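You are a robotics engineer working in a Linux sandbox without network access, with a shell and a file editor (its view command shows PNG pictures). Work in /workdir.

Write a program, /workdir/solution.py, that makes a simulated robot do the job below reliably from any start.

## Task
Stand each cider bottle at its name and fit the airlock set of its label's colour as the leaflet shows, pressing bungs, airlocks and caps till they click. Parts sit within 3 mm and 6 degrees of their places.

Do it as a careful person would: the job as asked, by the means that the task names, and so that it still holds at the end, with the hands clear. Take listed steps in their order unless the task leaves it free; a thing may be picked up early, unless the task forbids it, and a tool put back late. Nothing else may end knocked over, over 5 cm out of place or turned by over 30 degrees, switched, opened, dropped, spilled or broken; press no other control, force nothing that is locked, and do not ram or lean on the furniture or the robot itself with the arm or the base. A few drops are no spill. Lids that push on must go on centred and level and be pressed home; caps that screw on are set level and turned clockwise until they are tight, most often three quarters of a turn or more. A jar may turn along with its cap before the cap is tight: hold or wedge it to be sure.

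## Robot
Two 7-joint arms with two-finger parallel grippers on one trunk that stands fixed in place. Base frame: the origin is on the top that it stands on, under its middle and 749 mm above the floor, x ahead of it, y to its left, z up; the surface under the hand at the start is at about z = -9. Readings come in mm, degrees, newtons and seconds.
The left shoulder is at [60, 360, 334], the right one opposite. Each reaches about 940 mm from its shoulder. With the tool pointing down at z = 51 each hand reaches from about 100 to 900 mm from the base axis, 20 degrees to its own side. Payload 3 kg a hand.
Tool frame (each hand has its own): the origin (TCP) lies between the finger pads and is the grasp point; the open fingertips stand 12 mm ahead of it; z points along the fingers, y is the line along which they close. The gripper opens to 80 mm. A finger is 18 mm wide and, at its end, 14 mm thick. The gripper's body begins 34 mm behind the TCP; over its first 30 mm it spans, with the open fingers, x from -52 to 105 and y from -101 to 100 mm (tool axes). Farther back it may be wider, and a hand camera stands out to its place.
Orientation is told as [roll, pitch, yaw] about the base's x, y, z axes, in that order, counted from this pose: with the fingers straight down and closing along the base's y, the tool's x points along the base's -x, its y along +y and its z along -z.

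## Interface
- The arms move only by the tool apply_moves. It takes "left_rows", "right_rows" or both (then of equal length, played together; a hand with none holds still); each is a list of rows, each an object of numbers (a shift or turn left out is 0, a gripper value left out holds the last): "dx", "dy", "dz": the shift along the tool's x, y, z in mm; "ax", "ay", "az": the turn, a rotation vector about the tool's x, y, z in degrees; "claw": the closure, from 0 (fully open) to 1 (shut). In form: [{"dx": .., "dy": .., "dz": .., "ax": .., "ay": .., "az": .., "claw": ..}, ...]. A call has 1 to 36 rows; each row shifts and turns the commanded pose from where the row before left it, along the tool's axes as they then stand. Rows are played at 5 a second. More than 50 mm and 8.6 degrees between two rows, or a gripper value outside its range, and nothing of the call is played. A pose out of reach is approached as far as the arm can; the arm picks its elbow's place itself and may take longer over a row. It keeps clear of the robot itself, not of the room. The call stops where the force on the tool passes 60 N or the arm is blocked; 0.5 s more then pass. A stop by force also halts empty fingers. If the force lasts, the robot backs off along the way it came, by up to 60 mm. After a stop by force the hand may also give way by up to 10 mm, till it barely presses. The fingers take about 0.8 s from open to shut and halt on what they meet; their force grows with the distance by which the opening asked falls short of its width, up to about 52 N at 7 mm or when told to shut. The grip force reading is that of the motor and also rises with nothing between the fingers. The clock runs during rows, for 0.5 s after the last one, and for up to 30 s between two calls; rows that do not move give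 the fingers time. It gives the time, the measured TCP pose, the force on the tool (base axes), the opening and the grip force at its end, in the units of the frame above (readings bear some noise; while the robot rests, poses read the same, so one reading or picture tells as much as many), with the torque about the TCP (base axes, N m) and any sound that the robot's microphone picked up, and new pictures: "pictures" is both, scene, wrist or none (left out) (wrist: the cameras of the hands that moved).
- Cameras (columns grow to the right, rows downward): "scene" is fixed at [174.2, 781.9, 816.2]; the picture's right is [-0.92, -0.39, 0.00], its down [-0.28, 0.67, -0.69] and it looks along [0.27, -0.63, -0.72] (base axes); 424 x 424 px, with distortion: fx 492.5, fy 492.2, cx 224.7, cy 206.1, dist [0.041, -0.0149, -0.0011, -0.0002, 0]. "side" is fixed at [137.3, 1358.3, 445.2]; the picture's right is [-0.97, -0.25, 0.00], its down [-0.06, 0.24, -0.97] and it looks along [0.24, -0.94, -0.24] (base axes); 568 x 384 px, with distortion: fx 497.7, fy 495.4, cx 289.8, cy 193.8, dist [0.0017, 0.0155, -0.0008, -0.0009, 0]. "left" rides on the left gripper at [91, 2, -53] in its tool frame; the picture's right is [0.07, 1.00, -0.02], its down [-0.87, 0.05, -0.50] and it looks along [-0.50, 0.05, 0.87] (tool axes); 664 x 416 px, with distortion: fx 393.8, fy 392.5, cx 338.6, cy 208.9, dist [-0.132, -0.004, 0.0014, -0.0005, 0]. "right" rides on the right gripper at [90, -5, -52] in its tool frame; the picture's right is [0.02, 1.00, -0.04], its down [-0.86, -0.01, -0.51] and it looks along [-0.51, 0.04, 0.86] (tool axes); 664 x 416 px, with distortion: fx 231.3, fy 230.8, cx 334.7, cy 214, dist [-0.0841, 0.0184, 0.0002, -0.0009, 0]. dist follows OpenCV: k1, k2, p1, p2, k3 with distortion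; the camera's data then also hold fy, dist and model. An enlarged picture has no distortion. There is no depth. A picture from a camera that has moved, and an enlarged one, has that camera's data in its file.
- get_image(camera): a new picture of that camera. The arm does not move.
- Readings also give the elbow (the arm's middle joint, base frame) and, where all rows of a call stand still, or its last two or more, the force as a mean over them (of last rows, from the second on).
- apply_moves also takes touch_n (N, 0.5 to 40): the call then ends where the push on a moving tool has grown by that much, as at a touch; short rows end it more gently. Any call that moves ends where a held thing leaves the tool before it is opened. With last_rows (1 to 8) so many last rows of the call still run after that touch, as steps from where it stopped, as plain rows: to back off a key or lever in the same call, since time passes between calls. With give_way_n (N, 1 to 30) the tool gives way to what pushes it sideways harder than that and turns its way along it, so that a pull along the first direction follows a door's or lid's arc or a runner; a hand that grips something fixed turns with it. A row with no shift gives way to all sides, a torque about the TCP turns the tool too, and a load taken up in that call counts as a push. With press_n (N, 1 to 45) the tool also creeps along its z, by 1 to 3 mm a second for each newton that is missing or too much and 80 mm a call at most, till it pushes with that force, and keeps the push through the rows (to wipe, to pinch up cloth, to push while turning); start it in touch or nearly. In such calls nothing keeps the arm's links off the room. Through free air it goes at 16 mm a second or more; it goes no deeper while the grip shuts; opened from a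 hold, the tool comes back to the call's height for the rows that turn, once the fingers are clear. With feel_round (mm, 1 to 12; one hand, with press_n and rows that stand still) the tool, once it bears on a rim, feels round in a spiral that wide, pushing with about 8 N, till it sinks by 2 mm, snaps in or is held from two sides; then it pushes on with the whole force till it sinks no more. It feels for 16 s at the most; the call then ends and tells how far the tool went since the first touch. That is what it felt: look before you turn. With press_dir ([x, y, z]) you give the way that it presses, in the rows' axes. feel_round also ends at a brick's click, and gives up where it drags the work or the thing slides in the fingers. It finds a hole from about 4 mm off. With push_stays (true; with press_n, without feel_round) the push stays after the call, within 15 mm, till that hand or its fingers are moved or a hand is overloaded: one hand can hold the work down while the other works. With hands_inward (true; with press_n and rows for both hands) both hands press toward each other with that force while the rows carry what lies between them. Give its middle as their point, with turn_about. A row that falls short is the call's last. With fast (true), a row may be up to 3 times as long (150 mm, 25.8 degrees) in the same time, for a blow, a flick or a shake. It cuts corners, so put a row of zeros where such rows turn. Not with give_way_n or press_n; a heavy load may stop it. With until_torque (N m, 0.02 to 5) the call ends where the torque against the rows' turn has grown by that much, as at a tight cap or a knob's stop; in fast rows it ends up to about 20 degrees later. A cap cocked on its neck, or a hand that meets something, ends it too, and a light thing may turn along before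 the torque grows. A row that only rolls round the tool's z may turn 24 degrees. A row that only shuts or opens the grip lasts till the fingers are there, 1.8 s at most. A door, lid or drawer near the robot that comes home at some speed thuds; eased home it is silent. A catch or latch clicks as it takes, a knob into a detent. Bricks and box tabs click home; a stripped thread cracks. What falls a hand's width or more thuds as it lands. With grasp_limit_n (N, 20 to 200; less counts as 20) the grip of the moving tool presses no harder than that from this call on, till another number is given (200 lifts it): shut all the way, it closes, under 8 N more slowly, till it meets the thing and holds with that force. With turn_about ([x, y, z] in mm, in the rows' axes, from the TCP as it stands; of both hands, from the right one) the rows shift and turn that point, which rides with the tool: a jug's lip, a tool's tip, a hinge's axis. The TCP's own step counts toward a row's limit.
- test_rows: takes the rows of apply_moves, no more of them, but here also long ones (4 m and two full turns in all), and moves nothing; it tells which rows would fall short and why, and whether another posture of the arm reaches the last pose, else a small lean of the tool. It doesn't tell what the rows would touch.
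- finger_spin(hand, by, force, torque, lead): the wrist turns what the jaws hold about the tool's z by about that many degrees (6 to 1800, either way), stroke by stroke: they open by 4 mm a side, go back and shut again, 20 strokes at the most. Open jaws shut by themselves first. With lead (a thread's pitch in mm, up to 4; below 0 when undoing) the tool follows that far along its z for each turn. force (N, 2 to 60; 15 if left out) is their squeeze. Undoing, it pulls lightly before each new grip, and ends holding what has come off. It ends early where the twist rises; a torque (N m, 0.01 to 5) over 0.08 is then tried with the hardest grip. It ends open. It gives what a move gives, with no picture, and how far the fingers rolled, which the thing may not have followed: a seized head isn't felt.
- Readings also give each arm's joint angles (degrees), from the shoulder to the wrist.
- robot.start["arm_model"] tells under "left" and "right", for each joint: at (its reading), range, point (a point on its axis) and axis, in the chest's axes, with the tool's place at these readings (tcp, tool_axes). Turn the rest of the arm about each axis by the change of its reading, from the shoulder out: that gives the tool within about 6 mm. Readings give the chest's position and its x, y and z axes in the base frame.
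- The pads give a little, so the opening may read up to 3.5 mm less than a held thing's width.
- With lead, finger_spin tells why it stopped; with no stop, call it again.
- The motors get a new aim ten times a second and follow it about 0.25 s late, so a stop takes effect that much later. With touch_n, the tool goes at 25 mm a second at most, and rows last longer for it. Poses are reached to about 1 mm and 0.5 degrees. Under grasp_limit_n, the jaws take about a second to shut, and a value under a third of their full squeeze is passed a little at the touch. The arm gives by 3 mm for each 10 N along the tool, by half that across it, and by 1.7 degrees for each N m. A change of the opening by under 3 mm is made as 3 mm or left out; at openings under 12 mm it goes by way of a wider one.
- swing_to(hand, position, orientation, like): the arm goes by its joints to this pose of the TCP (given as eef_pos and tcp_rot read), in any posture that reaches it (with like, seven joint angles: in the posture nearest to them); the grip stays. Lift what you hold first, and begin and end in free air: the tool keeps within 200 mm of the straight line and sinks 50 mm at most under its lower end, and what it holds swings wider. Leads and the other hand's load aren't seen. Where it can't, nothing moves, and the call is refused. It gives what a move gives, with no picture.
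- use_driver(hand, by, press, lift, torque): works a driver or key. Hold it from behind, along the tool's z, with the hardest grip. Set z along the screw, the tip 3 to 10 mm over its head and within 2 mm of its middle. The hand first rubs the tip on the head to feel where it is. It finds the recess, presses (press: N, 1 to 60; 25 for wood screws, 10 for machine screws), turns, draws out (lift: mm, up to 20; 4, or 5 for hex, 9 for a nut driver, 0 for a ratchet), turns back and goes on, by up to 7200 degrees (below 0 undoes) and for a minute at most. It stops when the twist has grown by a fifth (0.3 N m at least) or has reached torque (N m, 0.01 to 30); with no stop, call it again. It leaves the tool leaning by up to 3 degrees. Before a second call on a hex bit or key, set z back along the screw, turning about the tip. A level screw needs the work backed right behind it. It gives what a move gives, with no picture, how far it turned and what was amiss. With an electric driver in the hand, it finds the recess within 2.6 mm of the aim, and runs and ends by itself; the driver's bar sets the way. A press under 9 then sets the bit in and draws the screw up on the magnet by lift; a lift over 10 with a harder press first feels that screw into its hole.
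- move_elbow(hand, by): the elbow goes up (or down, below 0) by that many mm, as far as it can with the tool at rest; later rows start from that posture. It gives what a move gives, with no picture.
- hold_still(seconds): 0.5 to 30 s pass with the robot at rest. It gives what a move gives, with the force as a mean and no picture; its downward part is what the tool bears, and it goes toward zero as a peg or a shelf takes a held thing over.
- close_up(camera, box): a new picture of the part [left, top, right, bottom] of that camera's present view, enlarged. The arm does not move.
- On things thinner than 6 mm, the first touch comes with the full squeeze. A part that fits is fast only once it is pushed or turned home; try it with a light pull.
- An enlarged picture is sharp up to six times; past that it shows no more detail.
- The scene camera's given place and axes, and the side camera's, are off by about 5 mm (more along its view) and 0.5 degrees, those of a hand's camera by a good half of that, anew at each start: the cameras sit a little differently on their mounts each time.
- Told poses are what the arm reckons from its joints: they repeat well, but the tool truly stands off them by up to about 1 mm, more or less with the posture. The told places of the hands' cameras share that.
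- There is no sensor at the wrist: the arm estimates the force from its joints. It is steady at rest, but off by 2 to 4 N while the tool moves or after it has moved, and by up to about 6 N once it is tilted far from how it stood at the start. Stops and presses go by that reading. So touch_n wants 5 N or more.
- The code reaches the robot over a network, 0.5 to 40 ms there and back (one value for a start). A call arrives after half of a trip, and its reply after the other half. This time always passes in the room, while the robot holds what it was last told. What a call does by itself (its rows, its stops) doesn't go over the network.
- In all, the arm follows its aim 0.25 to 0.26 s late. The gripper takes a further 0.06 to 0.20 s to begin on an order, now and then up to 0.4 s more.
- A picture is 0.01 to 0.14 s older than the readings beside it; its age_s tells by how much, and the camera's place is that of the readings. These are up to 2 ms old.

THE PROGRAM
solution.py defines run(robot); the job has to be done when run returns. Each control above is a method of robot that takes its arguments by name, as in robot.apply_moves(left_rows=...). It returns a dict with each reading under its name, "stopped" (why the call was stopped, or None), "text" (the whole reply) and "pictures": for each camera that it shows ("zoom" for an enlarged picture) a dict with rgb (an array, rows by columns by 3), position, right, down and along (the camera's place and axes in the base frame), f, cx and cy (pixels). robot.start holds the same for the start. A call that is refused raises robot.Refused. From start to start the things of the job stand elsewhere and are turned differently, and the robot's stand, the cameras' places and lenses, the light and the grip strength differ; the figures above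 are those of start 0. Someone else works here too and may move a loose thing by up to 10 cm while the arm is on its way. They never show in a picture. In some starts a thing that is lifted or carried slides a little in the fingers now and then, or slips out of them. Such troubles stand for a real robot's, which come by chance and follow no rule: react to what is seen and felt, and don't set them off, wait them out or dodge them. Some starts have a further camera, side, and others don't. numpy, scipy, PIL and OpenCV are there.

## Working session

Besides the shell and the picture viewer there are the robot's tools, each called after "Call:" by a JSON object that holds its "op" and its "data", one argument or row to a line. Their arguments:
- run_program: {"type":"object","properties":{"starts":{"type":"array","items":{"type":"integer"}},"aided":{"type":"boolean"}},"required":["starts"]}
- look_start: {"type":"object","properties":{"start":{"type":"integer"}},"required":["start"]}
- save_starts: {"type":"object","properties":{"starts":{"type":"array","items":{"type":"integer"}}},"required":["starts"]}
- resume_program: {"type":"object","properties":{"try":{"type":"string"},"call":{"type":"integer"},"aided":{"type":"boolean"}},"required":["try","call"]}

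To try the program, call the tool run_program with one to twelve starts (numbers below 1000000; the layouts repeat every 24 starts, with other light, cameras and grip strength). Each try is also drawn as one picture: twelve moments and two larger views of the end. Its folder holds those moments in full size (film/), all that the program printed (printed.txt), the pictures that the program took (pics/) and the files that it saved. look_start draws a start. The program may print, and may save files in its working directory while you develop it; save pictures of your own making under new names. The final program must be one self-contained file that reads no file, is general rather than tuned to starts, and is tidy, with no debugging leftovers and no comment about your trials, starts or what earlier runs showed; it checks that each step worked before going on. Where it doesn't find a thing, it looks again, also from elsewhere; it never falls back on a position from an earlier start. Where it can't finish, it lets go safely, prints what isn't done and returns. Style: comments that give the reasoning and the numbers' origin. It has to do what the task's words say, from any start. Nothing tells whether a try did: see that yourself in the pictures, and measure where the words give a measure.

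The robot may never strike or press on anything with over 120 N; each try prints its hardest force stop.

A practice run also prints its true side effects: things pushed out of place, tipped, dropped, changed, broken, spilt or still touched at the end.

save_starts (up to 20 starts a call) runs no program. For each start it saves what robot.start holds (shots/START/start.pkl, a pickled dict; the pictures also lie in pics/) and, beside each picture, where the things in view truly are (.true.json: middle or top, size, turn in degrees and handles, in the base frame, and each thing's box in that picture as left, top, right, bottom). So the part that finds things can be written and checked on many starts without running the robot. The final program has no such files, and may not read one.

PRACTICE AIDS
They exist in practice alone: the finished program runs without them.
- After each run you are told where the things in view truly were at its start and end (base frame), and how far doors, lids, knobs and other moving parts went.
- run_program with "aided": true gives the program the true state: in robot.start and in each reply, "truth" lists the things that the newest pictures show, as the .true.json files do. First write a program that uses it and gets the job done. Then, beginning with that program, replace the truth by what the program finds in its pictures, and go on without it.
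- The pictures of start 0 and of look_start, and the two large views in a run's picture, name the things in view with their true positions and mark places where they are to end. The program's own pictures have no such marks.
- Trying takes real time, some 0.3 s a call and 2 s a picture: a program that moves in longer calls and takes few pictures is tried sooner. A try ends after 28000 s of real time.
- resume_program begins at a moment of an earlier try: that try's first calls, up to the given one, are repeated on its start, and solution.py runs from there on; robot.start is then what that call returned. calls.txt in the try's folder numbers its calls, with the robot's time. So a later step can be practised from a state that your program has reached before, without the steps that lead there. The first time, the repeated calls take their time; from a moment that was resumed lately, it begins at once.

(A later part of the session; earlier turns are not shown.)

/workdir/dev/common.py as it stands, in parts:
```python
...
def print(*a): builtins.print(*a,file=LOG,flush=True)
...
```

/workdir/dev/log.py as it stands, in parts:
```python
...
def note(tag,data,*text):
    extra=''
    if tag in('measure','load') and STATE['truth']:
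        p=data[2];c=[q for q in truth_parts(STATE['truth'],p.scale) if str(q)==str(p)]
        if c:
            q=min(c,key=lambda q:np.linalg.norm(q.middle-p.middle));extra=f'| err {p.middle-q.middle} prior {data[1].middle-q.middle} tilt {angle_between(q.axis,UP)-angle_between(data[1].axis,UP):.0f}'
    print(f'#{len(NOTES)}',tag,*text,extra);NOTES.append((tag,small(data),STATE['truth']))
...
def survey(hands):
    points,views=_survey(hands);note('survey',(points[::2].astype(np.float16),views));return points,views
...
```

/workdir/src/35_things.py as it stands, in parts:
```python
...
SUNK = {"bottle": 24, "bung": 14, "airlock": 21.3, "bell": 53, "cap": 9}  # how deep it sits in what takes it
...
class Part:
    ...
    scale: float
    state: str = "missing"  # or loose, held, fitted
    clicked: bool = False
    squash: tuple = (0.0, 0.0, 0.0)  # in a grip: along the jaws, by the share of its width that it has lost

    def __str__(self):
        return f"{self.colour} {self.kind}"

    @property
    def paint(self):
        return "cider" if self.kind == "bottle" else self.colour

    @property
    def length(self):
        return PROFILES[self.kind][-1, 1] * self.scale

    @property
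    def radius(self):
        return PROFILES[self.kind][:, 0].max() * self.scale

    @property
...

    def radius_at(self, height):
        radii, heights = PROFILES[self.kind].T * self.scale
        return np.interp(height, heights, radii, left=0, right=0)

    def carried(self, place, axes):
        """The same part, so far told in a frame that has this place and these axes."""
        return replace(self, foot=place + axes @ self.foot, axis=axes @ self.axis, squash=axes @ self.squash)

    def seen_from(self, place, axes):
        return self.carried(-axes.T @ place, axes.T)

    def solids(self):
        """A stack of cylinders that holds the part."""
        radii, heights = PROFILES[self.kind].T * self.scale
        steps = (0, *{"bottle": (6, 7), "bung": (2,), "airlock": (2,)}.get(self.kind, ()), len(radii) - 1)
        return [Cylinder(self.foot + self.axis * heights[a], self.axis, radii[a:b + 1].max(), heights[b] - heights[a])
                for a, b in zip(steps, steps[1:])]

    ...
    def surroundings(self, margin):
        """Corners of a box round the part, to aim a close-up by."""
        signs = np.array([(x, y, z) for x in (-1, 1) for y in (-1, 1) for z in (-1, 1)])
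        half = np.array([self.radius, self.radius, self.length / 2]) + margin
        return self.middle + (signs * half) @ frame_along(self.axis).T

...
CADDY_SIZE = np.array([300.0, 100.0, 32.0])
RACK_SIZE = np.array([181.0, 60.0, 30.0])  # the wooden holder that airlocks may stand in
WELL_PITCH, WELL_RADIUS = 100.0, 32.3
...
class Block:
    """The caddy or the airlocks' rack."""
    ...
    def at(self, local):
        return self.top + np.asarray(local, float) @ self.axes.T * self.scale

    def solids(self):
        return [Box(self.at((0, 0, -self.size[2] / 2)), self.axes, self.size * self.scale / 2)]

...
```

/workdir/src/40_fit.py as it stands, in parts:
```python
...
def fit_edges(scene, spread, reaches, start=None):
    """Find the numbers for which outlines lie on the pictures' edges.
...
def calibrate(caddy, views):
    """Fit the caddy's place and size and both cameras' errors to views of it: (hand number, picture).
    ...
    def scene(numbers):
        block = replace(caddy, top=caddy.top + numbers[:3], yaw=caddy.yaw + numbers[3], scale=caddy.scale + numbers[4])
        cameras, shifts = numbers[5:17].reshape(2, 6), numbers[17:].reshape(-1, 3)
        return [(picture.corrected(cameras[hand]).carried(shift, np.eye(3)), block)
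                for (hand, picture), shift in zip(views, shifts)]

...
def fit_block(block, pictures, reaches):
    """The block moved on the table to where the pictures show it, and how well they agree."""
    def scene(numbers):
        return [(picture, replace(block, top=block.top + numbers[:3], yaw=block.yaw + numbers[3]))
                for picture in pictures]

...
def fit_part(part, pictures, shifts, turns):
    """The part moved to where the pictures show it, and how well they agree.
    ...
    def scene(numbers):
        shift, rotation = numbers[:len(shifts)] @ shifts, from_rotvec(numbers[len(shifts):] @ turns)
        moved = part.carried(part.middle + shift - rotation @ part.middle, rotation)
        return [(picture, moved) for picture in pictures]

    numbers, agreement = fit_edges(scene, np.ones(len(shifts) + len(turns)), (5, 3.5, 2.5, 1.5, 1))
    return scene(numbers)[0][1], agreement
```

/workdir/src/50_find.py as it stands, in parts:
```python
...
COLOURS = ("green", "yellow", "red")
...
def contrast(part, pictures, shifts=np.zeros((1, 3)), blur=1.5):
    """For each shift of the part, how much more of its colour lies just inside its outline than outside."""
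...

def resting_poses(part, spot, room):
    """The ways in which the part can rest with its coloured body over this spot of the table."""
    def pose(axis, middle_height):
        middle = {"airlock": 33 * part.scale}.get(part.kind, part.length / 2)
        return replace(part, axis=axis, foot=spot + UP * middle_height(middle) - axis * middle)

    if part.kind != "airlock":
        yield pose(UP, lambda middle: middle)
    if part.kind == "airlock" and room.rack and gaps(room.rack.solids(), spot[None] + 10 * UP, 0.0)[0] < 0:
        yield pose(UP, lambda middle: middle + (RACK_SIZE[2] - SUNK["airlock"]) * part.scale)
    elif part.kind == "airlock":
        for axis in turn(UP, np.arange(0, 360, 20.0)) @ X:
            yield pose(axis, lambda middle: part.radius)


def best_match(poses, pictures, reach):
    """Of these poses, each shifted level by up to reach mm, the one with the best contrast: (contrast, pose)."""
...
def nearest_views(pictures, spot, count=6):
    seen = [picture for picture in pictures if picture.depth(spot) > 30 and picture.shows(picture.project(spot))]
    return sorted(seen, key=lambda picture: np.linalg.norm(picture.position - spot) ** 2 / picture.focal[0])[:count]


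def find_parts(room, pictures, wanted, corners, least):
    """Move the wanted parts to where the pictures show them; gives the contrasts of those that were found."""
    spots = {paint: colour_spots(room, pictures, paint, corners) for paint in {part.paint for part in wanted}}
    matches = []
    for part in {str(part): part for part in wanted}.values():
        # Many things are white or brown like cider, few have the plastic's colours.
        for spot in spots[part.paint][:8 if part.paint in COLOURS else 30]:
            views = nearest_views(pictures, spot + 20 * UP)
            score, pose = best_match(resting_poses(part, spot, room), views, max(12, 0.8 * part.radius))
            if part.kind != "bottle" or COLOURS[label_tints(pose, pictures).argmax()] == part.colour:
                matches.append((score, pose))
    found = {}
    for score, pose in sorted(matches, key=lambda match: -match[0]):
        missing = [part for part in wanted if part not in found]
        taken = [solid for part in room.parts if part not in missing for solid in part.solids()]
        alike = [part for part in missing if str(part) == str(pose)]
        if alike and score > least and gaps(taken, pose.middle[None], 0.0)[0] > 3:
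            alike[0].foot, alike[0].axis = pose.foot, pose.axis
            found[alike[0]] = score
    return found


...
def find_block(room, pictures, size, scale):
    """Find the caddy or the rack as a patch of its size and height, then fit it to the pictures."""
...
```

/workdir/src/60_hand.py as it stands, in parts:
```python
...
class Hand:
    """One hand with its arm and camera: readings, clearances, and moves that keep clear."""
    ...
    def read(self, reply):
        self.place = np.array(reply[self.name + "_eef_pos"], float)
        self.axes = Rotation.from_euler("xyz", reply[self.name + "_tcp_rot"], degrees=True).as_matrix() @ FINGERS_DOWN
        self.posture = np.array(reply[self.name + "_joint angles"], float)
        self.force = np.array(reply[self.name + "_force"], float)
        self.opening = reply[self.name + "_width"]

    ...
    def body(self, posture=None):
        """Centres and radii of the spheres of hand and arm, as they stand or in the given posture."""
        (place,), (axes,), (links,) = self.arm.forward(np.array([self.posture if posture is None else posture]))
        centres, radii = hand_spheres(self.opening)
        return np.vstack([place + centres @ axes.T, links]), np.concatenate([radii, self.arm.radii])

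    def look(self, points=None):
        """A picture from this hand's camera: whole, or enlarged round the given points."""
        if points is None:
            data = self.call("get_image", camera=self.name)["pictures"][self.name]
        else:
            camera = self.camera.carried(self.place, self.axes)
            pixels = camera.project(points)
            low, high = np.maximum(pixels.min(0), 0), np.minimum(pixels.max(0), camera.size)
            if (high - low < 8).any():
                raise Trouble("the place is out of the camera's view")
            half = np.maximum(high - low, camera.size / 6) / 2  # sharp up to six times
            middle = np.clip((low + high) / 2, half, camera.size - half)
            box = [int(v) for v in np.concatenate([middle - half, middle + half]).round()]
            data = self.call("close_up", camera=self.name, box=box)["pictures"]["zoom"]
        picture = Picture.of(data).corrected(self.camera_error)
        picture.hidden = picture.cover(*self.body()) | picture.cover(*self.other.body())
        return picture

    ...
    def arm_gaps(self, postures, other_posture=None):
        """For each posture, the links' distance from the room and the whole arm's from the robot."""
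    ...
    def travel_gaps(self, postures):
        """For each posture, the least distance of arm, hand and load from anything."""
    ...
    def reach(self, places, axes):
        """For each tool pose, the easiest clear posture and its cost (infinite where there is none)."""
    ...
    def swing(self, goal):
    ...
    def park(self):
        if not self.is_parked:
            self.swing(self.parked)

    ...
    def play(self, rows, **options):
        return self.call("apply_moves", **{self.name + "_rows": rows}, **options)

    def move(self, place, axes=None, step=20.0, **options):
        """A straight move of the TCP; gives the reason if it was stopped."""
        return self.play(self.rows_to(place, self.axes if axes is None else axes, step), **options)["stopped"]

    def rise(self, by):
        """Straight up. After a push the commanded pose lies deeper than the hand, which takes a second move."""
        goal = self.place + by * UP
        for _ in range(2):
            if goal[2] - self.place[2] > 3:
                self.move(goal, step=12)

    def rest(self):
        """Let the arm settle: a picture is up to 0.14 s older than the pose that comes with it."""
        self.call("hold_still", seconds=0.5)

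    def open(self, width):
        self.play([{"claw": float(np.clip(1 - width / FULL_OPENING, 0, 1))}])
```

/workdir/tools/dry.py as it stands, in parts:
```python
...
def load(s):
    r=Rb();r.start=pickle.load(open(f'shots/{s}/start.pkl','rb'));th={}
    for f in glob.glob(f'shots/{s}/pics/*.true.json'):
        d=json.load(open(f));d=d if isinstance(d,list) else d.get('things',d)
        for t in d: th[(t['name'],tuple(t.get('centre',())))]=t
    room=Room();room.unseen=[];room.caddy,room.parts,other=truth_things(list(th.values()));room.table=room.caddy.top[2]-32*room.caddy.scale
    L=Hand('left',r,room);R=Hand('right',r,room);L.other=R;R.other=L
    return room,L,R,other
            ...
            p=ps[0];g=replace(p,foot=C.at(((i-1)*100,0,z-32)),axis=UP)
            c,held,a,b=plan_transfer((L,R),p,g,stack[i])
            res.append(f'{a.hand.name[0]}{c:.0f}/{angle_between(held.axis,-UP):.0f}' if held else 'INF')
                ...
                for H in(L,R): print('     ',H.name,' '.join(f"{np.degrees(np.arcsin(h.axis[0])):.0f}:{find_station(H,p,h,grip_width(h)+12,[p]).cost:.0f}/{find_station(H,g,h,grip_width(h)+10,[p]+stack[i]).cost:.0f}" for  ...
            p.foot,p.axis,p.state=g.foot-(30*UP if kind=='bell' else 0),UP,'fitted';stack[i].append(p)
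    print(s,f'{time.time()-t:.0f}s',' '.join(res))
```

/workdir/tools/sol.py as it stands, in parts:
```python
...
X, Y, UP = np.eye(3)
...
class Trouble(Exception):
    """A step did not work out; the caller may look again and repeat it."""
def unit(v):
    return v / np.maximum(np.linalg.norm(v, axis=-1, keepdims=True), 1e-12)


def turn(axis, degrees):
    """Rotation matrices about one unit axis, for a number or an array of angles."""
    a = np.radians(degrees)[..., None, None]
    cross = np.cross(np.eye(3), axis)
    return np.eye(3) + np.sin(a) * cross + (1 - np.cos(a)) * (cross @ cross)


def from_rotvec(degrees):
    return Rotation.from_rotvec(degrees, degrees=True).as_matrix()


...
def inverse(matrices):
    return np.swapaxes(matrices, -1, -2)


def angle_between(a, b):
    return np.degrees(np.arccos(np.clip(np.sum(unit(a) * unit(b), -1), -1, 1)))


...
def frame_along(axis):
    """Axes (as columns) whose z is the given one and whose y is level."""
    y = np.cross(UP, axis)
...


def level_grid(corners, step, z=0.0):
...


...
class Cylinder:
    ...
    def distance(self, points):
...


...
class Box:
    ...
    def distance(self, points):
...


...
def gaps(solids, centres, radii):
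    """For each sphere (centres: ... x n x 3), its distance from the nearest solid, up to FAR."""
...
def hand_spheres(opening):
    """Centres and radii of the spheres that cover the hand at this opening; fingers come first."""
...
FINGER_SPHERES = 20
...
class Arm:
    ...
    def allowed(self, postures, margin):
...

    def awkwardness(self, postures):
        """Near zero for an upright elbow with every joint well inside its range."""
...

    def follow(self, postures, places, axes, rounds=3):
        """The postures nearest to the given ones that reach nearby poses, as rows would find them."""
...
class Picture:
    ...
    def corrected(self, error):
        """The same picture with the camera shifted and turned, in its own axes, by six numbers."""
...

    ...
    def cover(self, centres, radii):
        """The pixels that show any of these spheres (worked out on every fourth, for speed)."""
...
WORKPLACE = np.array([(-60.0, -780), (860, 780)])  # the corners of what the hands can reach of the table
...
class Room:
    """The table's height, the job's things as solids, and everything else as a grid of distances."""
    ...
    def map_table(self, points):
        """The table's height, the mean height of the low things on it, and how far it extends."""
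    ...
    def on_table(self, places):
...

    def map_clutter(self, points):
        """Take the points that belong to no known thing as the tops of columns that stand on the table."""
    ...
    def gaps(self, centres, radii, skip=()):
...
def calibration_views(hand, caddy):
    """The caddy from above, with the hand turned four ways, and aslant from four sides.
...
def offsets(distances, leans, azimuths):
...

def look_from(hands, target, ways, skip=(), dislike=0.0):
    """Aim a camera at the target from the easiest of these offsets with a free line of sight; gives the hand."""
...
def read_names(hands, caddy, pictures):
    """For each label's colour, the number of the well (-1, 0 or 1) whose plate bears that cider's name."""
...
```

View /workdir/view/a.png

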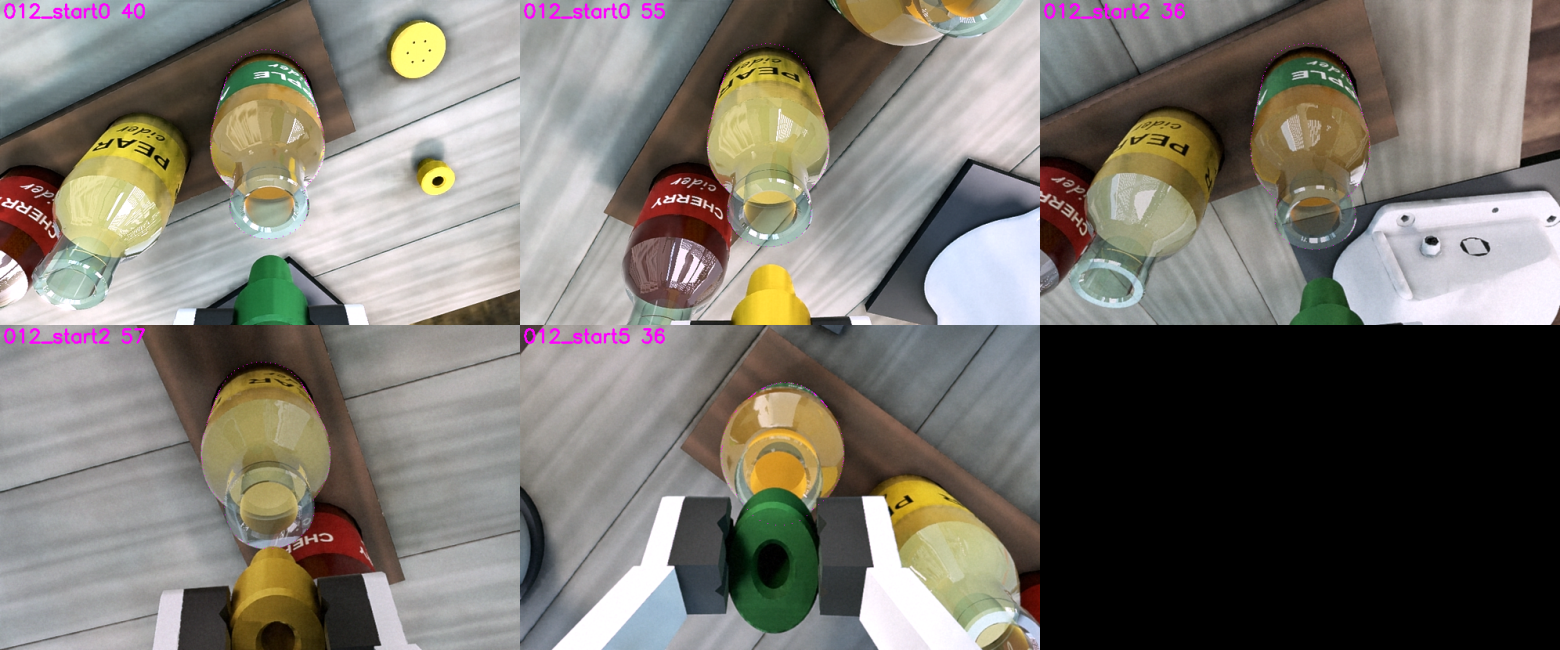

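```bash
cd /workdir && cat > src/70_plan.py <<'E'

# ---------------------------------------------------------------------------------------------
# Choosing how to hold a part and from which side to come
# ---------------------------------------------------------------------------------------------

HOVER = 50.0  # the hand comes straight down from this height, from which its camera sees the spot
PAD_MIDDLE, PAD_HALF = np.array([0, 0, 3.5]), np.array([9, 0, 8.5])  # the pads, in the tool's frame

# How far the fingers reach down from a part's top. They stay above the bottle's lip when they hold a
# bung by its flange, above the table with a cap, and let most of a bell hang down into its cup.
GRIP_DEPTHS = {"bottle": 19, "bung": 10, "airlock": 31, "bell": 9, "cap": 9.5}
SLANTS = (0, 15, 30, 45, 60)  # of the fingers against the part's axis; beyond these its seat is out of view
STEEP_SLANTS = (75, 90)  # for moving a lying part about on the table


def slanted(part, slants):
    """The part's axis in the tool's frame for each slant, to either side, with a cost for each."""
    for slant in sorted({*slants, *np.negative(slants)}):
        # A slant that brings the camera over the hand lets the fingers hide what is below them.
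        yield turn(Y, slant) @ -UP, max(slant / 8, -slant / 6)


def grips(part, slants):
    """The ways of holding the part: (the part in the tool's frame, a cost)."""
    for axis, cost in slanted(part, slants):
        top = PAD_MIDDLE + axis * (GRIP_DEPTHS[part.kind] * part.scale - np.abs(axis) @ PAD_HALF)
        yield replace(part, foot=top - axis * part.length, axis=axis), cost


def pushes(part):
    """The ways of setting the fingertips' lowest edge on the part's top: (the part in the tool's frame, a cost)."""
    for axis, cost in slanted(part, SLANTS[:-1]):
        yield replace(part, foot=PAD_MIDDLE - np.sign(axis) * PAD_HALF - axis * part.length, axis=axis), cost


def grip_width(held):
    middle = (PAD_MIDDLE - held.foot) @ held.axis
    return 2 * held.radius_at(middle + np.linspace(-8, 8, 9)).max()


@dataclass
class Station:
    """Where a hand works on a part, and its arm's posture while it hovers above that."""
    cost: float
    hand: Hand = None
    held: Part = None
    axes: np.ndarray = None
    posture: np.ndarray = None
    opening: float = 0.0


def find_station(hand, part, held, skip, opening=None):
    """The best of the poses all round the part's axis in which it lies in the hand as held does."""
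    opening = grip_width(held) + 11 if opening is None else opening
    axes = frame_along(part.axis) @ turn(UP, np.arange(0, 360, 10.0)) @ frame_along(held.axis).T
    axes = axes[(np.abs(axes[:, 2, 1]) < 0.12) & (axes[:, 2, 2] < 0.05)]  # closing level, not from below
    places = part.foot - axes @ held.foot
    centres, radii = hand_spheres(opening)
    spheres = places[:, None] + centres @ inverse(axes)
    gap = np.min([hand.room.gaps(spheres + rise * UP, radii, skip) for rise in (0, 12, 28, HOVER)], 0)
    gap[:, FINGER_SPHERES:] = np.minimum(gap, spheres[..., 2] - radii - hand.room.table)[:, FINGER_SPHERES:] - 2
    gap = gap.min(1)
    places, axes, gap = places[gap > 1], axes[gap > 1], gap[gap > 1]
    if not len(gap):
        return Station(np.inf)
    above, cost = hand.reach(places + HOVER * UP, axes)
    below = hand.arm.follow(hand.arm.follow(above, places + HOVER / 2 * UP, axes), places - 10 * UP, axes)
    possible = hand.arm.allowed(below, 4) & (below[:, 3] > 40) & (hand.arm_gaps(below, hand.other.parked) > 0)
    cost = np.where(possible, np.maximum(cost, hand.arm.awkwardness(below)) + 8 * np.exp(-gap / 5), np.inf)
    best = cost.argmin()
    return Station(cost[best], hand, held, axes[best], above[best], opening)


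def ways_to_take(hands, part, slants, skip):
    """The stations from which the part can be taken, the best first."""
    stations = []
    for held, cost in grips(part, slants):
        for hand in hands:
            station = find_station(hand, part, held, skip)
            stations.append(replace(station, cost=station.cost + cost))
    return sorted((station for station in stations if station.cost < np.inf), key=lambda station: station.cost)


def best_take(takes, goal, skip):
    """Of these stations, the one whose grip also serves best at the goal, with the cost of both ends."""
    best = Station(np.inf)
    for take in takes:
        if take.cost < best.cost:
            cost = take.cost + find_station(take.hand, goal, take.held, skip).cost
            best = min(best, replace(take, cost=cost), key=lambda station: station.cost)
    return best


def free_spots(room, part):
    """Places on the table where a part can wait, best first: roomy, and in easy reach of both hands."""
    spots = level_grid([(280, -400), (640, 400)], 40, room.table).reshape(-1, 3)
    rings = np.array([30, 70, 110])[:, None, None] * (turn(UP, np.arange(0, 360, 30.0)) @ X) + 15 * UP
    around = room.gaps(spots[:, None, None] + rings, 0.0, [part])
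    costs = np.linalg.norm(spots[:, :2] - (430, 0), axis=1) / 15 - around.mean((1, 2))
    usable = (around[:, 0].min(1) > 30) & room.on_table(spots[:, None, None] + rings).all((1, 2))
    chosen = []
    for spot in spots[usable][np.argsort(costs[usable])]:
        if all(np.linalg.norm(spot - other) > 100 for other in chosen):
            chosen.append(spot)
    return chosen


def waiting_poses(room, part):
    for spot in free_spots(room, part)[:6]:
        yield from resting_poses(part, spot, room, headings=8)


def plan_fetch(hands, part, goal, support):
    """The station from which to take the part, and where to set it down for a new grip if one grip won't do."""
    takes = ways_to_take(hands, part, SLANTS, [part])
    best, stopover = best_take(takes, goal, [part] + support), None
    takes += ways_to_take(hands, part, STEEP_SLANTS, [part]) if part.lying else []
    # Costs above 16 mean a joint near its limit or under 3 mm of room: a second grip is the lesser risk.
    if best.cost > 16:
        for pose in waiting_poses(hands[0].room, part):
            first = best_take(takes, pose, [part])
            if first.cost < best.cost - 2:
                second = best_take(ways_to_take(hands, pose, SLANTS, [part]), goal, [part] + support)
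                if second.cost < best.cost - 2:
                    best, stopover = replace(first, cost=max(first.cost, second.cost)), pose
    if best.cost == np.inf:
        raise Trouble(f"no hand can get at the {part} and bring it to its place")
    return best, stopover


def pose_for(part, held, axes):
    """The tool's pose, turned as little as can be from these axes, in which held comes to lie on part."""
    axis = axes @ held.axis
    axes = from_rotvec(unit(np.cross(axis, part.axis)) * angle_between(axis, part.axis)) @ axes
    return part.foot - axes @ held.foot, axes

E
cat > src/80_job.py <<'E'

# ---------------------------------------------------------------------------------------------
# The job
# ---------------------------------------------------------------------------------------------

STEPS = ("bottle", "bung", "airlock", "bell", "cap")  # in the leaflet's order
GRIP_FORCES = {"bottle": 200, "bung": 25, "airlock": 30, "bell": 20, "cap": 20}
PUSH_OPENINGS = {"bung": 0, "airlock": 16, "cap": 0}  # what clicks; the tips have to straddle the open cup
ATTEMPTS = 8


class Job:
    def __init__(self, robot):
        self.room = Room()
        self.hands = left, right = Hand("left", robot, self.room), Hand("right", robot, self.room)
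        left.other, right.other = right, left
        self.setbacks = (Trouble, robot.Refused)
        self.wells = {}
        self.stacks = {colour: [] for colour in COLOURS}

    # ----- knowing where things are

    def look_round(self):
        room = self.room
        for hand in self.hands:
            hand.move(np.append(hand.place[:2], 420), step=40)
            hand.open(0)
        points, views = survey(self.hands)
        room.map_table(points)
        room.caddy, _ = find_block(room, [picture for _, picture in views], CADDY_SIZE, 0.97)
        room.map_clutter(points)
        near = []
        for number in (1, 0):
            self.hands[number].other.park()
            near += [(number, picture) for picture in calibration_views(self.hands[number], room.caddy)]
        far = [view for view in views if nearest_views([view[1]], room.caddy.top)]
        room.caddy, errors, agreement = calibrate(room.caddy, near + far)
        note("calibrated", (room.caddy, errors, near), room.caddy, errors, agreement, len(near))
        room.table = room.caddy.at(-CADDY_SIZE * UP)[2]
        for hand, error in zip(self.hands, errors):
            hand.camera_error = error
        pictures = [picture.corrected(errors[number]) for number, picture in views]
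        near = [picture.corrected(errors[number]) for number, picture in near]
        scale = room.caddy.scale
        room.rack, agreement = find_block(room, pictures, RACK_SIZE, scale)
        note("rack", None, room.rack, agreement)
        found = {}
        for kinds in (("bottle",), PUSH_OPENINGS, ("bell",)):
            wanted = [Part(kind, "white" if kind == "bell" else colour, room.caddy.top, UP, scale)
                      for kind in kinds for colour in COLOURS]
            room.parts += wanted
            found |= find_parts(room, pictures, wanted, WORKPLACE, 0.15)
        note("found", room.parts, [round(found.get(part, 0), 2) for part in room.parts])
        room.map_clutter(points)
        self.wells = read_names(self.hands, room.caddy, near)
        for part in room.parts:
            if found.get(part, 0) < 0.45:
                with suppress(*self.setbacks):
                    self.search(part)

    def search(self, part):
        """Look for a part: from three sides round where it was last seen, then all over the table."""
        part.state = "missing"
        last = np.append(part.middle[:2], self.room.table)
        elsewhere = level_grid([(130, -520), (650, 520)], 260, self.room.table).reshape(-1, 3)
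        elsewhere = sorted(elsewhere, key=lambda spot: np.linalg.norm(spot - last))
        pictures = []
        for number, spot in enumerate(3 * [last] + elsewhere):
            ways = offsets((330, 420), (12, 28), 180 + 120 * number + np.arange(-60, 61, 30))
            with suppress(Trouble):
                pictures.append(look_from(self.hands, spot, ways).look(spot + np.outer((-160, 160), X + Y)))
                corners = spot[:2] + [[-200], [200]]
                found = find_parts(self.room, pictures[-3:], [part], corners, 0.6 if part.kind == "bell" else 0.4)
                note("search", (pictures[-1], part), str(part), list(found.values()), part.middle)
                if found:
                    return
        raise Trouble(f"the {part} is nowhere to be seen")

    def sight(self, hand, part):
        """Measure a resting part from close by; gives whether it is there."""
        picture = hand.look(part.surroundings(12))
        pose = best_match([part], [picture], 9)[1] if part.state == "loose" else part
        pose, agreement = fit_part(pose, [picture], np.diag([3, 3, 0.4]), 5 * UP[None])
        score = contrast(pose, [picture])[0]
        note("measure", (picture, part, pose), str(part), pose.middle - part.middle, round(score, 2), round(agreement, 2))
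        there = agreement > 0.35 and (score > 0.25 or part.state == "fitted")
        if there:
            part.foot, part.axis = pose.foot, pose.axis
        return there

    def sight_caddy(self, hand):
        caddy, agreement = fit_block(self.room.caddy, [picture := hand.look()], (5, 3, 2))
        note("caddy", (picture, caddy), caddy.top - self.room.caddy.top, round(agreement, 2))
        return agreement > 0.3

    def sight_load(self, hand):
        """Measure how the part lies in the fingers."""
        if hand.opening < 10:
            raise Trouble(f"the {hand.load} is not in the fingers")
        squash = Y * max(1 - (hand.opening + 0.7) / grip_width(hand.load), 0) * (hand.load.kind != "bottle")
        expected = replace(hand.load, squash=squash).carried(hand.place, hand.axes)
        picture = hand.look(expected.surroundings(10))
        pose, agreement = fit_part(expected, [picture], np.diag([1, 0.6, 2]) @ hand.axes.T, 3 * hand.axes[None, :, 1])
        note("load", (picture, expected, pose, hand.place, hand.axes, hand.opening), str(pose), (pose.middle - expected.middle) @ hand.axes, round(angle_between(pose.axis, expected.axis), 1), round(agreement, 2))
        if agreement > 0.5:
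            hand.load = pose.seen_from(hand.place, hand.axes)

    def seat(self, part, colour):
        """The part as it is to end up."""
        below = self.support(colour)
        mouth = below.top if below else self.room.caddy.at(self.wells[colour] * WELL_PITCH * X)
        return replace(part, foot=mouth - SUNK[part.kind] * part.scale * UP, axis=UP)

    def support(self, colour):
        """The part that takes the next one; None while that is the caddy."""
        return next((part for part in self.stacks[colour][::-1] if part.kind != "bell"), None)

    def release_pose(self, part, colour):
        """Where the hand lets the part go: at its seat, but the fingers cannot follow a bell into the cup."""
        seat = self.seat(part, colour)
        if part.kind == "bell":
            seat.foot = seat.foot + UP * ((SUNK["bell"] + GRIP_DEPTHS["bell"]) * part.scale - part.length + 2)
        return seat

    # ----- handling

    def hover(self, station):
        if station.cost == np.inf:
            raise Trouble("the hand has no room there")
        hand = station.hand
        hand.other.park()
        if not hand.load:
            hand.open(station.opening)
        hand.swing(station.posture)
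        hand.rest()
        return hand

    def take(self, part, station):
        hand = self.hover(station)
        if not self.sight(hand, part):
            part.state = "missing"
            raise Trouble(f"the {part} is not where it was")
        place, axes = pose_for(part, station.held, station.axes)
        hand.move(place + HOVER * UP, axes)
        hand.move(place, axes, step=8, touch_n=12)
        if hand.place[2] > place[2] + 2:
            part.state = "missing"
            raise Trouble(f"the hand met something on its way down to the {part}")
        hand.play([{"claw": 1}], grasp_limit_n=GRIP_FORCES[part.kind])
        part.state = "held"
        load = part.seen_from(hand.place, hand.axes)
        hand.load = replace(load, foot=load.foot * (1, 0, 1), axis=unit(load.axis * (1, 0, 1)))  # centred by the jaws
        hand.rise(HOVER)
        if hand.opening < 10:
            raise Trouble(f"the {part} is not in the fingers")

    def let_go(self, hand, part, pose, state):
        hand.open(grip_width(hand.load) + 11)
        hand.load = None
        part.foot, part.axis, part.state = pose.foot, pose.axis, state
        hand.rise(HOVER)

    def set_down(self, hand, part, pose):
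        station = find_station(hand, pose, hand.load, [])
        self.hover(station)
        self.sight_load(hand)
        place, axes = pose_for(pose, hand.load, station.axes)
        hand.move(place + 15 * UP, axes, step=10)
        hand.move(place - 3 * UP, axes, step=2, touch_n=6)
        self.let_go(hand, part, pose, "loose")

    def fetch(self, part, colour):
        for _ in range(3):
            station, stopover = plan_fetch(self.hands, part, self.release_pose(part, colour), self.stacks[colour])
            note("plan", None, str(part), station.hand.name, round(station.cost, 1), round(np.degrees(np.arcsin(-station.held.axis[0]))), stopover and stopover.middle)
            self.take(part, station)
            if not stopover:
                return
            self.set_down(station.hand, part, stopover)

    def insert(self, hand, part, colour):
        support = self.support(colour)
        station = find_station(hand, self.release_pose(part, colour), hand.load, self.stacks[colour])
        self.hover(station)
        self.sight_load(hand)
        if not (self.sight(hand, support) if support else self.sight_caddy(hand)):
            note("SEAT NOT SEEN", None)
        place, axes = pose_for(self.release_pose(part, colour), hand.load, station.axes)
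        hand.heard = ""
        hand.move(place + (min(SUNK[part.kind], 24) + 6) * UP, axes, step=8)
        hand.move(place - 5 * UP * (part.kind != "bell"), axes, step=3, touch_n=8)
        note("touch", None, hand.place - place)
        if hand.place[2] > place[2] + 4:
            hand.play([{}] * 5, press_n=12, feel_round=4, press_dir=(-UP @ hand.axes).tolist())
            note("FELT", None, hand.place - place)
        if part.kind in PUSH_OPENINGS:
            part.clicked = hand.press()
        self.let_go(hand, part, self.seat(part, colour), "fitted")
        self.stacks[colour].append(part)
        hand.rest()
        self.sight(hand, part)
        note("done", None, str(part), hand.heard)

    def press_home(self, part, colour):
        stations = [(find_station(hand, part, held, self.stacks[colour], PUSH_OPENINGS[part.kind]), cost)
                    for held, cost in pushes(part) for hand in self.hands]
        station, _ = min(stations, key=lambda pair: pair[0].cost + pair[1])
        hand = self.hover(station)
        self.sight(hand, part)
        place, axes = pose_for(part, station.held, station.axes)
        hand.heard = ""
        hand.move(place + 12 * UP, axes, step=10)
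        hand.move(place - 5 * UP, axes, step=3, touch_n=8)
        note("top touch", None, hand.place - place)
        part.clicked = hand.press()
        hand.rise(HOVER)

    def back_off(self, part):
        for hand in self.hands:
            if hand.load and hand.opening < 10:
                part.foot, part.state, hand.load = hand.place, "missing", None
            if hand.travel_gaps(hand.posture[None])[0] < 15:
                hand.rise(HOVER)

    def install(self, part, colour):
        """Each pass goes on from the state that the part is in."""
        for _ in range(3):
            try:
                if part.state == "missing":
                    self.search(part)
                if part.state == "loose":
                    self.fetch(part, colour)
                if part.state == "held":
                    self.insert(next(hand for hand in self.hands if hand.load), part, colour)
                if part.kind in PUSH_OPENINGS and not part.clicked:
                    self.press_home(part, colour)
                return
            except self.setbacks as setback:
                note("TROUBLE", None, setback)
                self.back_off(part)

    def work(self):
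        self.look_round()
        for done, kind in enumerate(STEPS):
            # The middle one first: the outer ones can still be reached from the caddy's ends.
            for colour in sorted(COLOURS, key=lambda colour: abs(self.wells[colour])):
                if len(self.stacks[colour]) == done:
                    self.install(next(part for part in self.room.parts if part.kind == kind
                                      and part.colour in (colour, "white") and part.state != "fitted"), colour)
        for hand in self.hands:
            hand.park()


def run(robot):
    Job(robot).work()
E
python3 - <<'E'
def sub(p,a,b):
    s=open(p).read();assert s.count(a)==1,(p,a,s.count(a));open(p,'w').write(s.replace(a,b))
sub('src/35_things.py','''    def radius_at(self, height):''','''    @property
    def lying(self):
        return abs(self.axis[2]) < 0.7

    def radius_at(self, height):''')
sub('src/50_find.py','def resting_poses(part, spot, room):','def resting_poses(part, spot, room, headings=18):')
sub('src/50_find.py','np.arange(0, 360, 20.0)) @ X:\n            yield','np.arange(0, 360, 360 / headings)) @ X:\n            yield')
sub('src/50_find.py','''        missing = [part for part in wanted if part not in found]
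        taken = [solid for part in room.parts if part not in missing for solid in part.solids()]
        alike = [part for part in missing if str(part) == str(pose)]''','''        taken = [solid for part in room.parts if part in room.things for solid in part.solids()]
        alike = [part for part in wanted if part.state == "missing" and str(part) == str(pose)]''')
sub('src/50_find.py','alike[0].foot, alike[0].axis = pose.foot, pose.axis','alike[0].foot, alike[0].axis, alike[0].state = pose.foot, pose.axis, "loose"')
sub('src/40_fit.py','''        shift, rotation = numbers[:len(shifts)] @ shifts, from_rotvec(numbers[len(shifts):] @ turns)
        moved = part.carried(part.middle + shift - rotation @ part.middle, rotation)
        return [(picture, moved) for picture in pictures]

    numbers, agreement = fit_edges(scene, np.ones(len(shifts) + len(turns)), (5, 3.5, 2.5, 1.5, 1))
    return scene(numbers)[0][1], agreement''','''        shift, rotation = numbers[:len(shifts)] @ shifts, from_rotvec(numbers[len(shifts):-1] @ turns)
        grown = replace(part, scale=part.scale * (1 + 0.01 * numbers[-1]))
        moved = grown.carried(part.middle + shift - rotation @ grown.middle, rotation)
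        return [(picture, moved) for picture in pictures]

    # The size is left free by 1 %, or else blurred edges would be taken for a change of distance.
    numbers, agreement = fit_edges(scene, np.ones(len(shifts) + len(turns) + 1), (5, 3.5, 2.5, 1.5, 1))
    return scene(np.append(numbers[:-1], 0))[0][1], agreement''')
sub('src/60_hand.py','''    def rest(self):''','''    def press(self):
        """From a touch, push down in steps until something clicks, then ease off; gives whether it clicked.

        The arm gives, so 3 mm add some 6 N. Push fits take up to 42 N, and the reading may be 6 N off.
        """
        touched = self.place[2]
        for _ in range(14):
            if "snap" in self.heard or self.force[2] > 48 or self.place[2] < touched - 6:
                break
            self.move(self.place - 3 * UP, step=4)
        for _ in range(8):
            if self.force[2] > 10:
                self.move(self.place + 0.3 * (self.force[2] - 4) * UP, step=5)
        return "snap" in self.heard

    def rest(self):''')
sub('src/60_hand.py','''        picture.hidden = picture.cover(*self.body()) | picture.cover(*self.other.body())''','''        picture.hidden = picture.cover(*self.body()) | picture.cover(*self.other.body())''')
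s=open('tools/dry.py').read()
a=s.index("            c,held,a,b=plan_transfer");b=s.index("            p.foot,p.axis,p.state")
s=s[:a]+'''            try:
                st,so=plan_fetch((L,R),p,g,stack[i]);res.append(f'{st.hand.name[0]}{st.cost:.0f}/{np.degrees(np.arcsin(-st.held.axis[0])):.0f}'+'*'*bool(so))
            except Trouble:
                res.append('INF');print('  ',s,p,p.middle.round(),p.axis,'goal',g.foot.round(),len(ways_to_take((L,R),p,SLANTS+STEEP_SLANTS,[p])),len(ways_to_take((L,R),g,SLANTS,[p]+stack[i])))
'''+s[b:]
s=s.replace("    L=Hand('left'","    room.tabletop=np.ones((185,313),bool)\n    for t in other:\n        if 'rack' in t['name'] or 'holder' in t['name']: room.rack=Block(RACK_SIZE,np.array(t['centre'])+15*room.caddy.scale*UP,t['yaw'],room.caddy.scale)\n    L=Hand('left'")
open('tools/dry.py','w').write(s)
E
cat > tools/sub.py <<'E'
def sub(p,a,b):
    p='/workdir/'+p;s=open(p).read();assert s.count(a)==1,(p,a,s.count(a));open(p,'w').write(s.replace(a,b))
E
python3 tools/build.py dev/common.py dev/log.py && (python3 tools/dry.py 0 1 2 3 5 6 7 8 9 10 11 12 > /tmp/a.txt & python3 tools/dry.py 13 14 15 16 17 18 19 20 21 22 23 > /tmp/b.txt; wait; cat /tmp/a.txt /tmp/b.txt); cut -d: -f1 view/truth.txt | awk '{print $1,$2,$3}' | sort | uniq -c | sort -rn | head -20
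```

```text
0 4s r5/30 l5/15 l4/15 r1/-0 r2/-0 r0/-0 r8/45 l9/60 r15/60 r0/-0 r2/-0 r1/-0 r1/-0 l4/15 l3/15
1 5s r3/15 r3/15 l7/30 r1/-0 r3/15 r1/-0 l9/60 r10/60 l8/60 r0/-0 l6/30 l3/15 l5/15 r5/15 l3/15
2 6s r3/15 r5/30 r1/-0 r5/15 r1/-0 r7/-0 l10/60 r16/75* l10/75* r3/15 r0/-0 r1/-0 l6/15 l3/15 l10/-30
3 4s l3/-0 l6/30 r1/-0 r1/-0 l6/30 l1/-0 r7/45 r8/45 l7/45 r3/-0 r0/-0 l2/-0 l3/15 l4/15 l1/-0
5 6s r6/30 r6/30 r3/15 r1/-0 l10/30 r1/-0 r0/-0 r11/45 l12/75* r1/-0 r5/30 r1/-0 r4/15 l8/-30 l4/15
6 7s l6/30 r6/30 l9/45 l7/30 l3/-0 l10/-45 l9/60 l3/-0 r10/60* r1/-0 r1/-0 l10/-45 l6/15 l3/-0 l11/-45
7 5s l2/-0 l4/15 r9/60 l1/-0 r1/-0 l5/30 r11/75* l10/60 r8/45 r2/-0 r4/15 r1/-0 l1/-0 l7/-30 l3/15
8 4s r2/-0 l6/30 l3/15 r1/-0 r4/15 r1/-0 l7/45 l9/60 r8/45 l4/15 r0/-0 r1/-0 r3/-0 l5/15 l3/15
9 5s r1/-0 r2/15 l4/15 l1/-0 r3/-0 r1/-0 l9/60 r7/45 l1/-0 r1/-0 r3/15 l1/-0 l3/15 l3/-0 l5/15
10 5s r3/15 r2/15 l4/15 r5/30 r2/-0 r1/-0 r0/-0 l10/60 r0/-0 l5/15 r1/-0 r2/-0 r3/-0 l9/-30 r2/-0
11 5s r1/-0 r3/15 l4/15 l5/15 r3/15 l2/-0 r9/60 r11/75* l8/60 r1/-0 r4/15 l2/-0 l4/15 r5/15 l8/-30
12 5s l1/-0 r7/30 r3/-0 l10/-45 r14/-45 r4/15 r4/15 r13/75* r10/45 l2/-0 l1/-0 l2/-0 r5/15 l4/15 r7/-0
   13 yellow airlock [536. -15.  14.] [ 0.34 -0.94  0.  ] goal [206.  92. 141.] 0 18
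13 5s r2/-0 r9/45 l5/30 l6/15 r3/15 l1/-0 INF r9/60 l1/-0 r1/-0 r3/15 l1/-0 l4/15 l8/-30 l1/-0
14 4s l1/-0 r8/45 r3/15 r1/-0 l1/-0 l2/-0 l8/45 r7/45 l8/45 r3/15 r1/-0 r0/-0 l3/15 l1/-0 l1/-0
15 5s r1/-0 r2/-0 l7/45 r3/-0 r3/15 r2/15 r11/75* l7/45 l10/60 r1/-0 r1/-0 l8/30 l5/15 l2/-0 r6/15
16 5s l5/15 r3/15 l2/-0 r1/-0 r2/-0 r2/-0 r7/45 r7/45 l9/60 r1/-0 l6/30 l3/15 l6/15 l8/-30 l2/-0
17 5s r1/-0 r3/15 l5/30 r1/-0 r4/-0 l4/15 r8/45 r2/-0 r4/15 r2/-0 l12/-60 r2/-0 l5/15 l4/15 l4/15
18 5s r6/30 l3/-0 l1/-0 r9/-30 r12/30 l1/-0 r11/60 r10/75* r7/45 l1/-0 r8/30 l0/-0 r6/15 r7/-30 r5/15
19 4s r1/-0 r4/15 l7/45 l14/-60 r2/-0 r3/-0 r1/-0 l7/45 l8/45 l4/15 l3/-0 l6/30 l4/15 r13/-45 r3/15
   20 yellow airlock [ 228. -124.   15.] [-0.16 -0.99  0.  ] goal [392. 170. 138.] 0 18
20 5s l3/15 l1/-0 r1/-0 r2/-0 r0/-0 r2/-0 INF l11/75* l8/60 r0/-0 l3/-0 r1/-0 l3/15 l1/-0 l2/-0
21 5s r2/-0 l1/-0 r4/15 l4/15 l1/-0 l1/-0 l12/90* r8/45 r9/45 r3/15 r1/-0 l3/15 l3/15 r8/15 l2/-0
22 5s r0/-0 r5/30 r2/-0 l4/15 r1/-0 r6/15 r17/90* r7/45 l7/45 r1/-0 r2/-0 l2/-0 l4/15 r4/15 l2/-0
23 6s r1/-0 l5/30 r10/60 r1/-0 l4/15 r1/-0 r15/90* r18/90* r9/60 r2/-0 r0/-0 r2/-0 l3/15 l4/15 l3/15
     23 yellow airlock cap
     23 red airlock cap
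     23 pear cider bottle
     23 green airlock cap
     23 cherry cider bottle
     23 apple cider bottle
      2 yellow airlock [479.0,
      2 red airlock [494.0,
      2 bottle caddy [319.0,
      2 bottle caddy [283.0,
      2 airlock bell [467.0,
      2 airlock bell [456.0,
      2 airlock bell [436.0,
      2 airlock bell [408.0,
      2 airlock bell [352.0,
      1 yellow bung [499.0,
      1 yellow bung [471.0,
      1 yellow bung [409.0,
      1 yellow bung [340.0,
      1 yellow bung [317.0,
```

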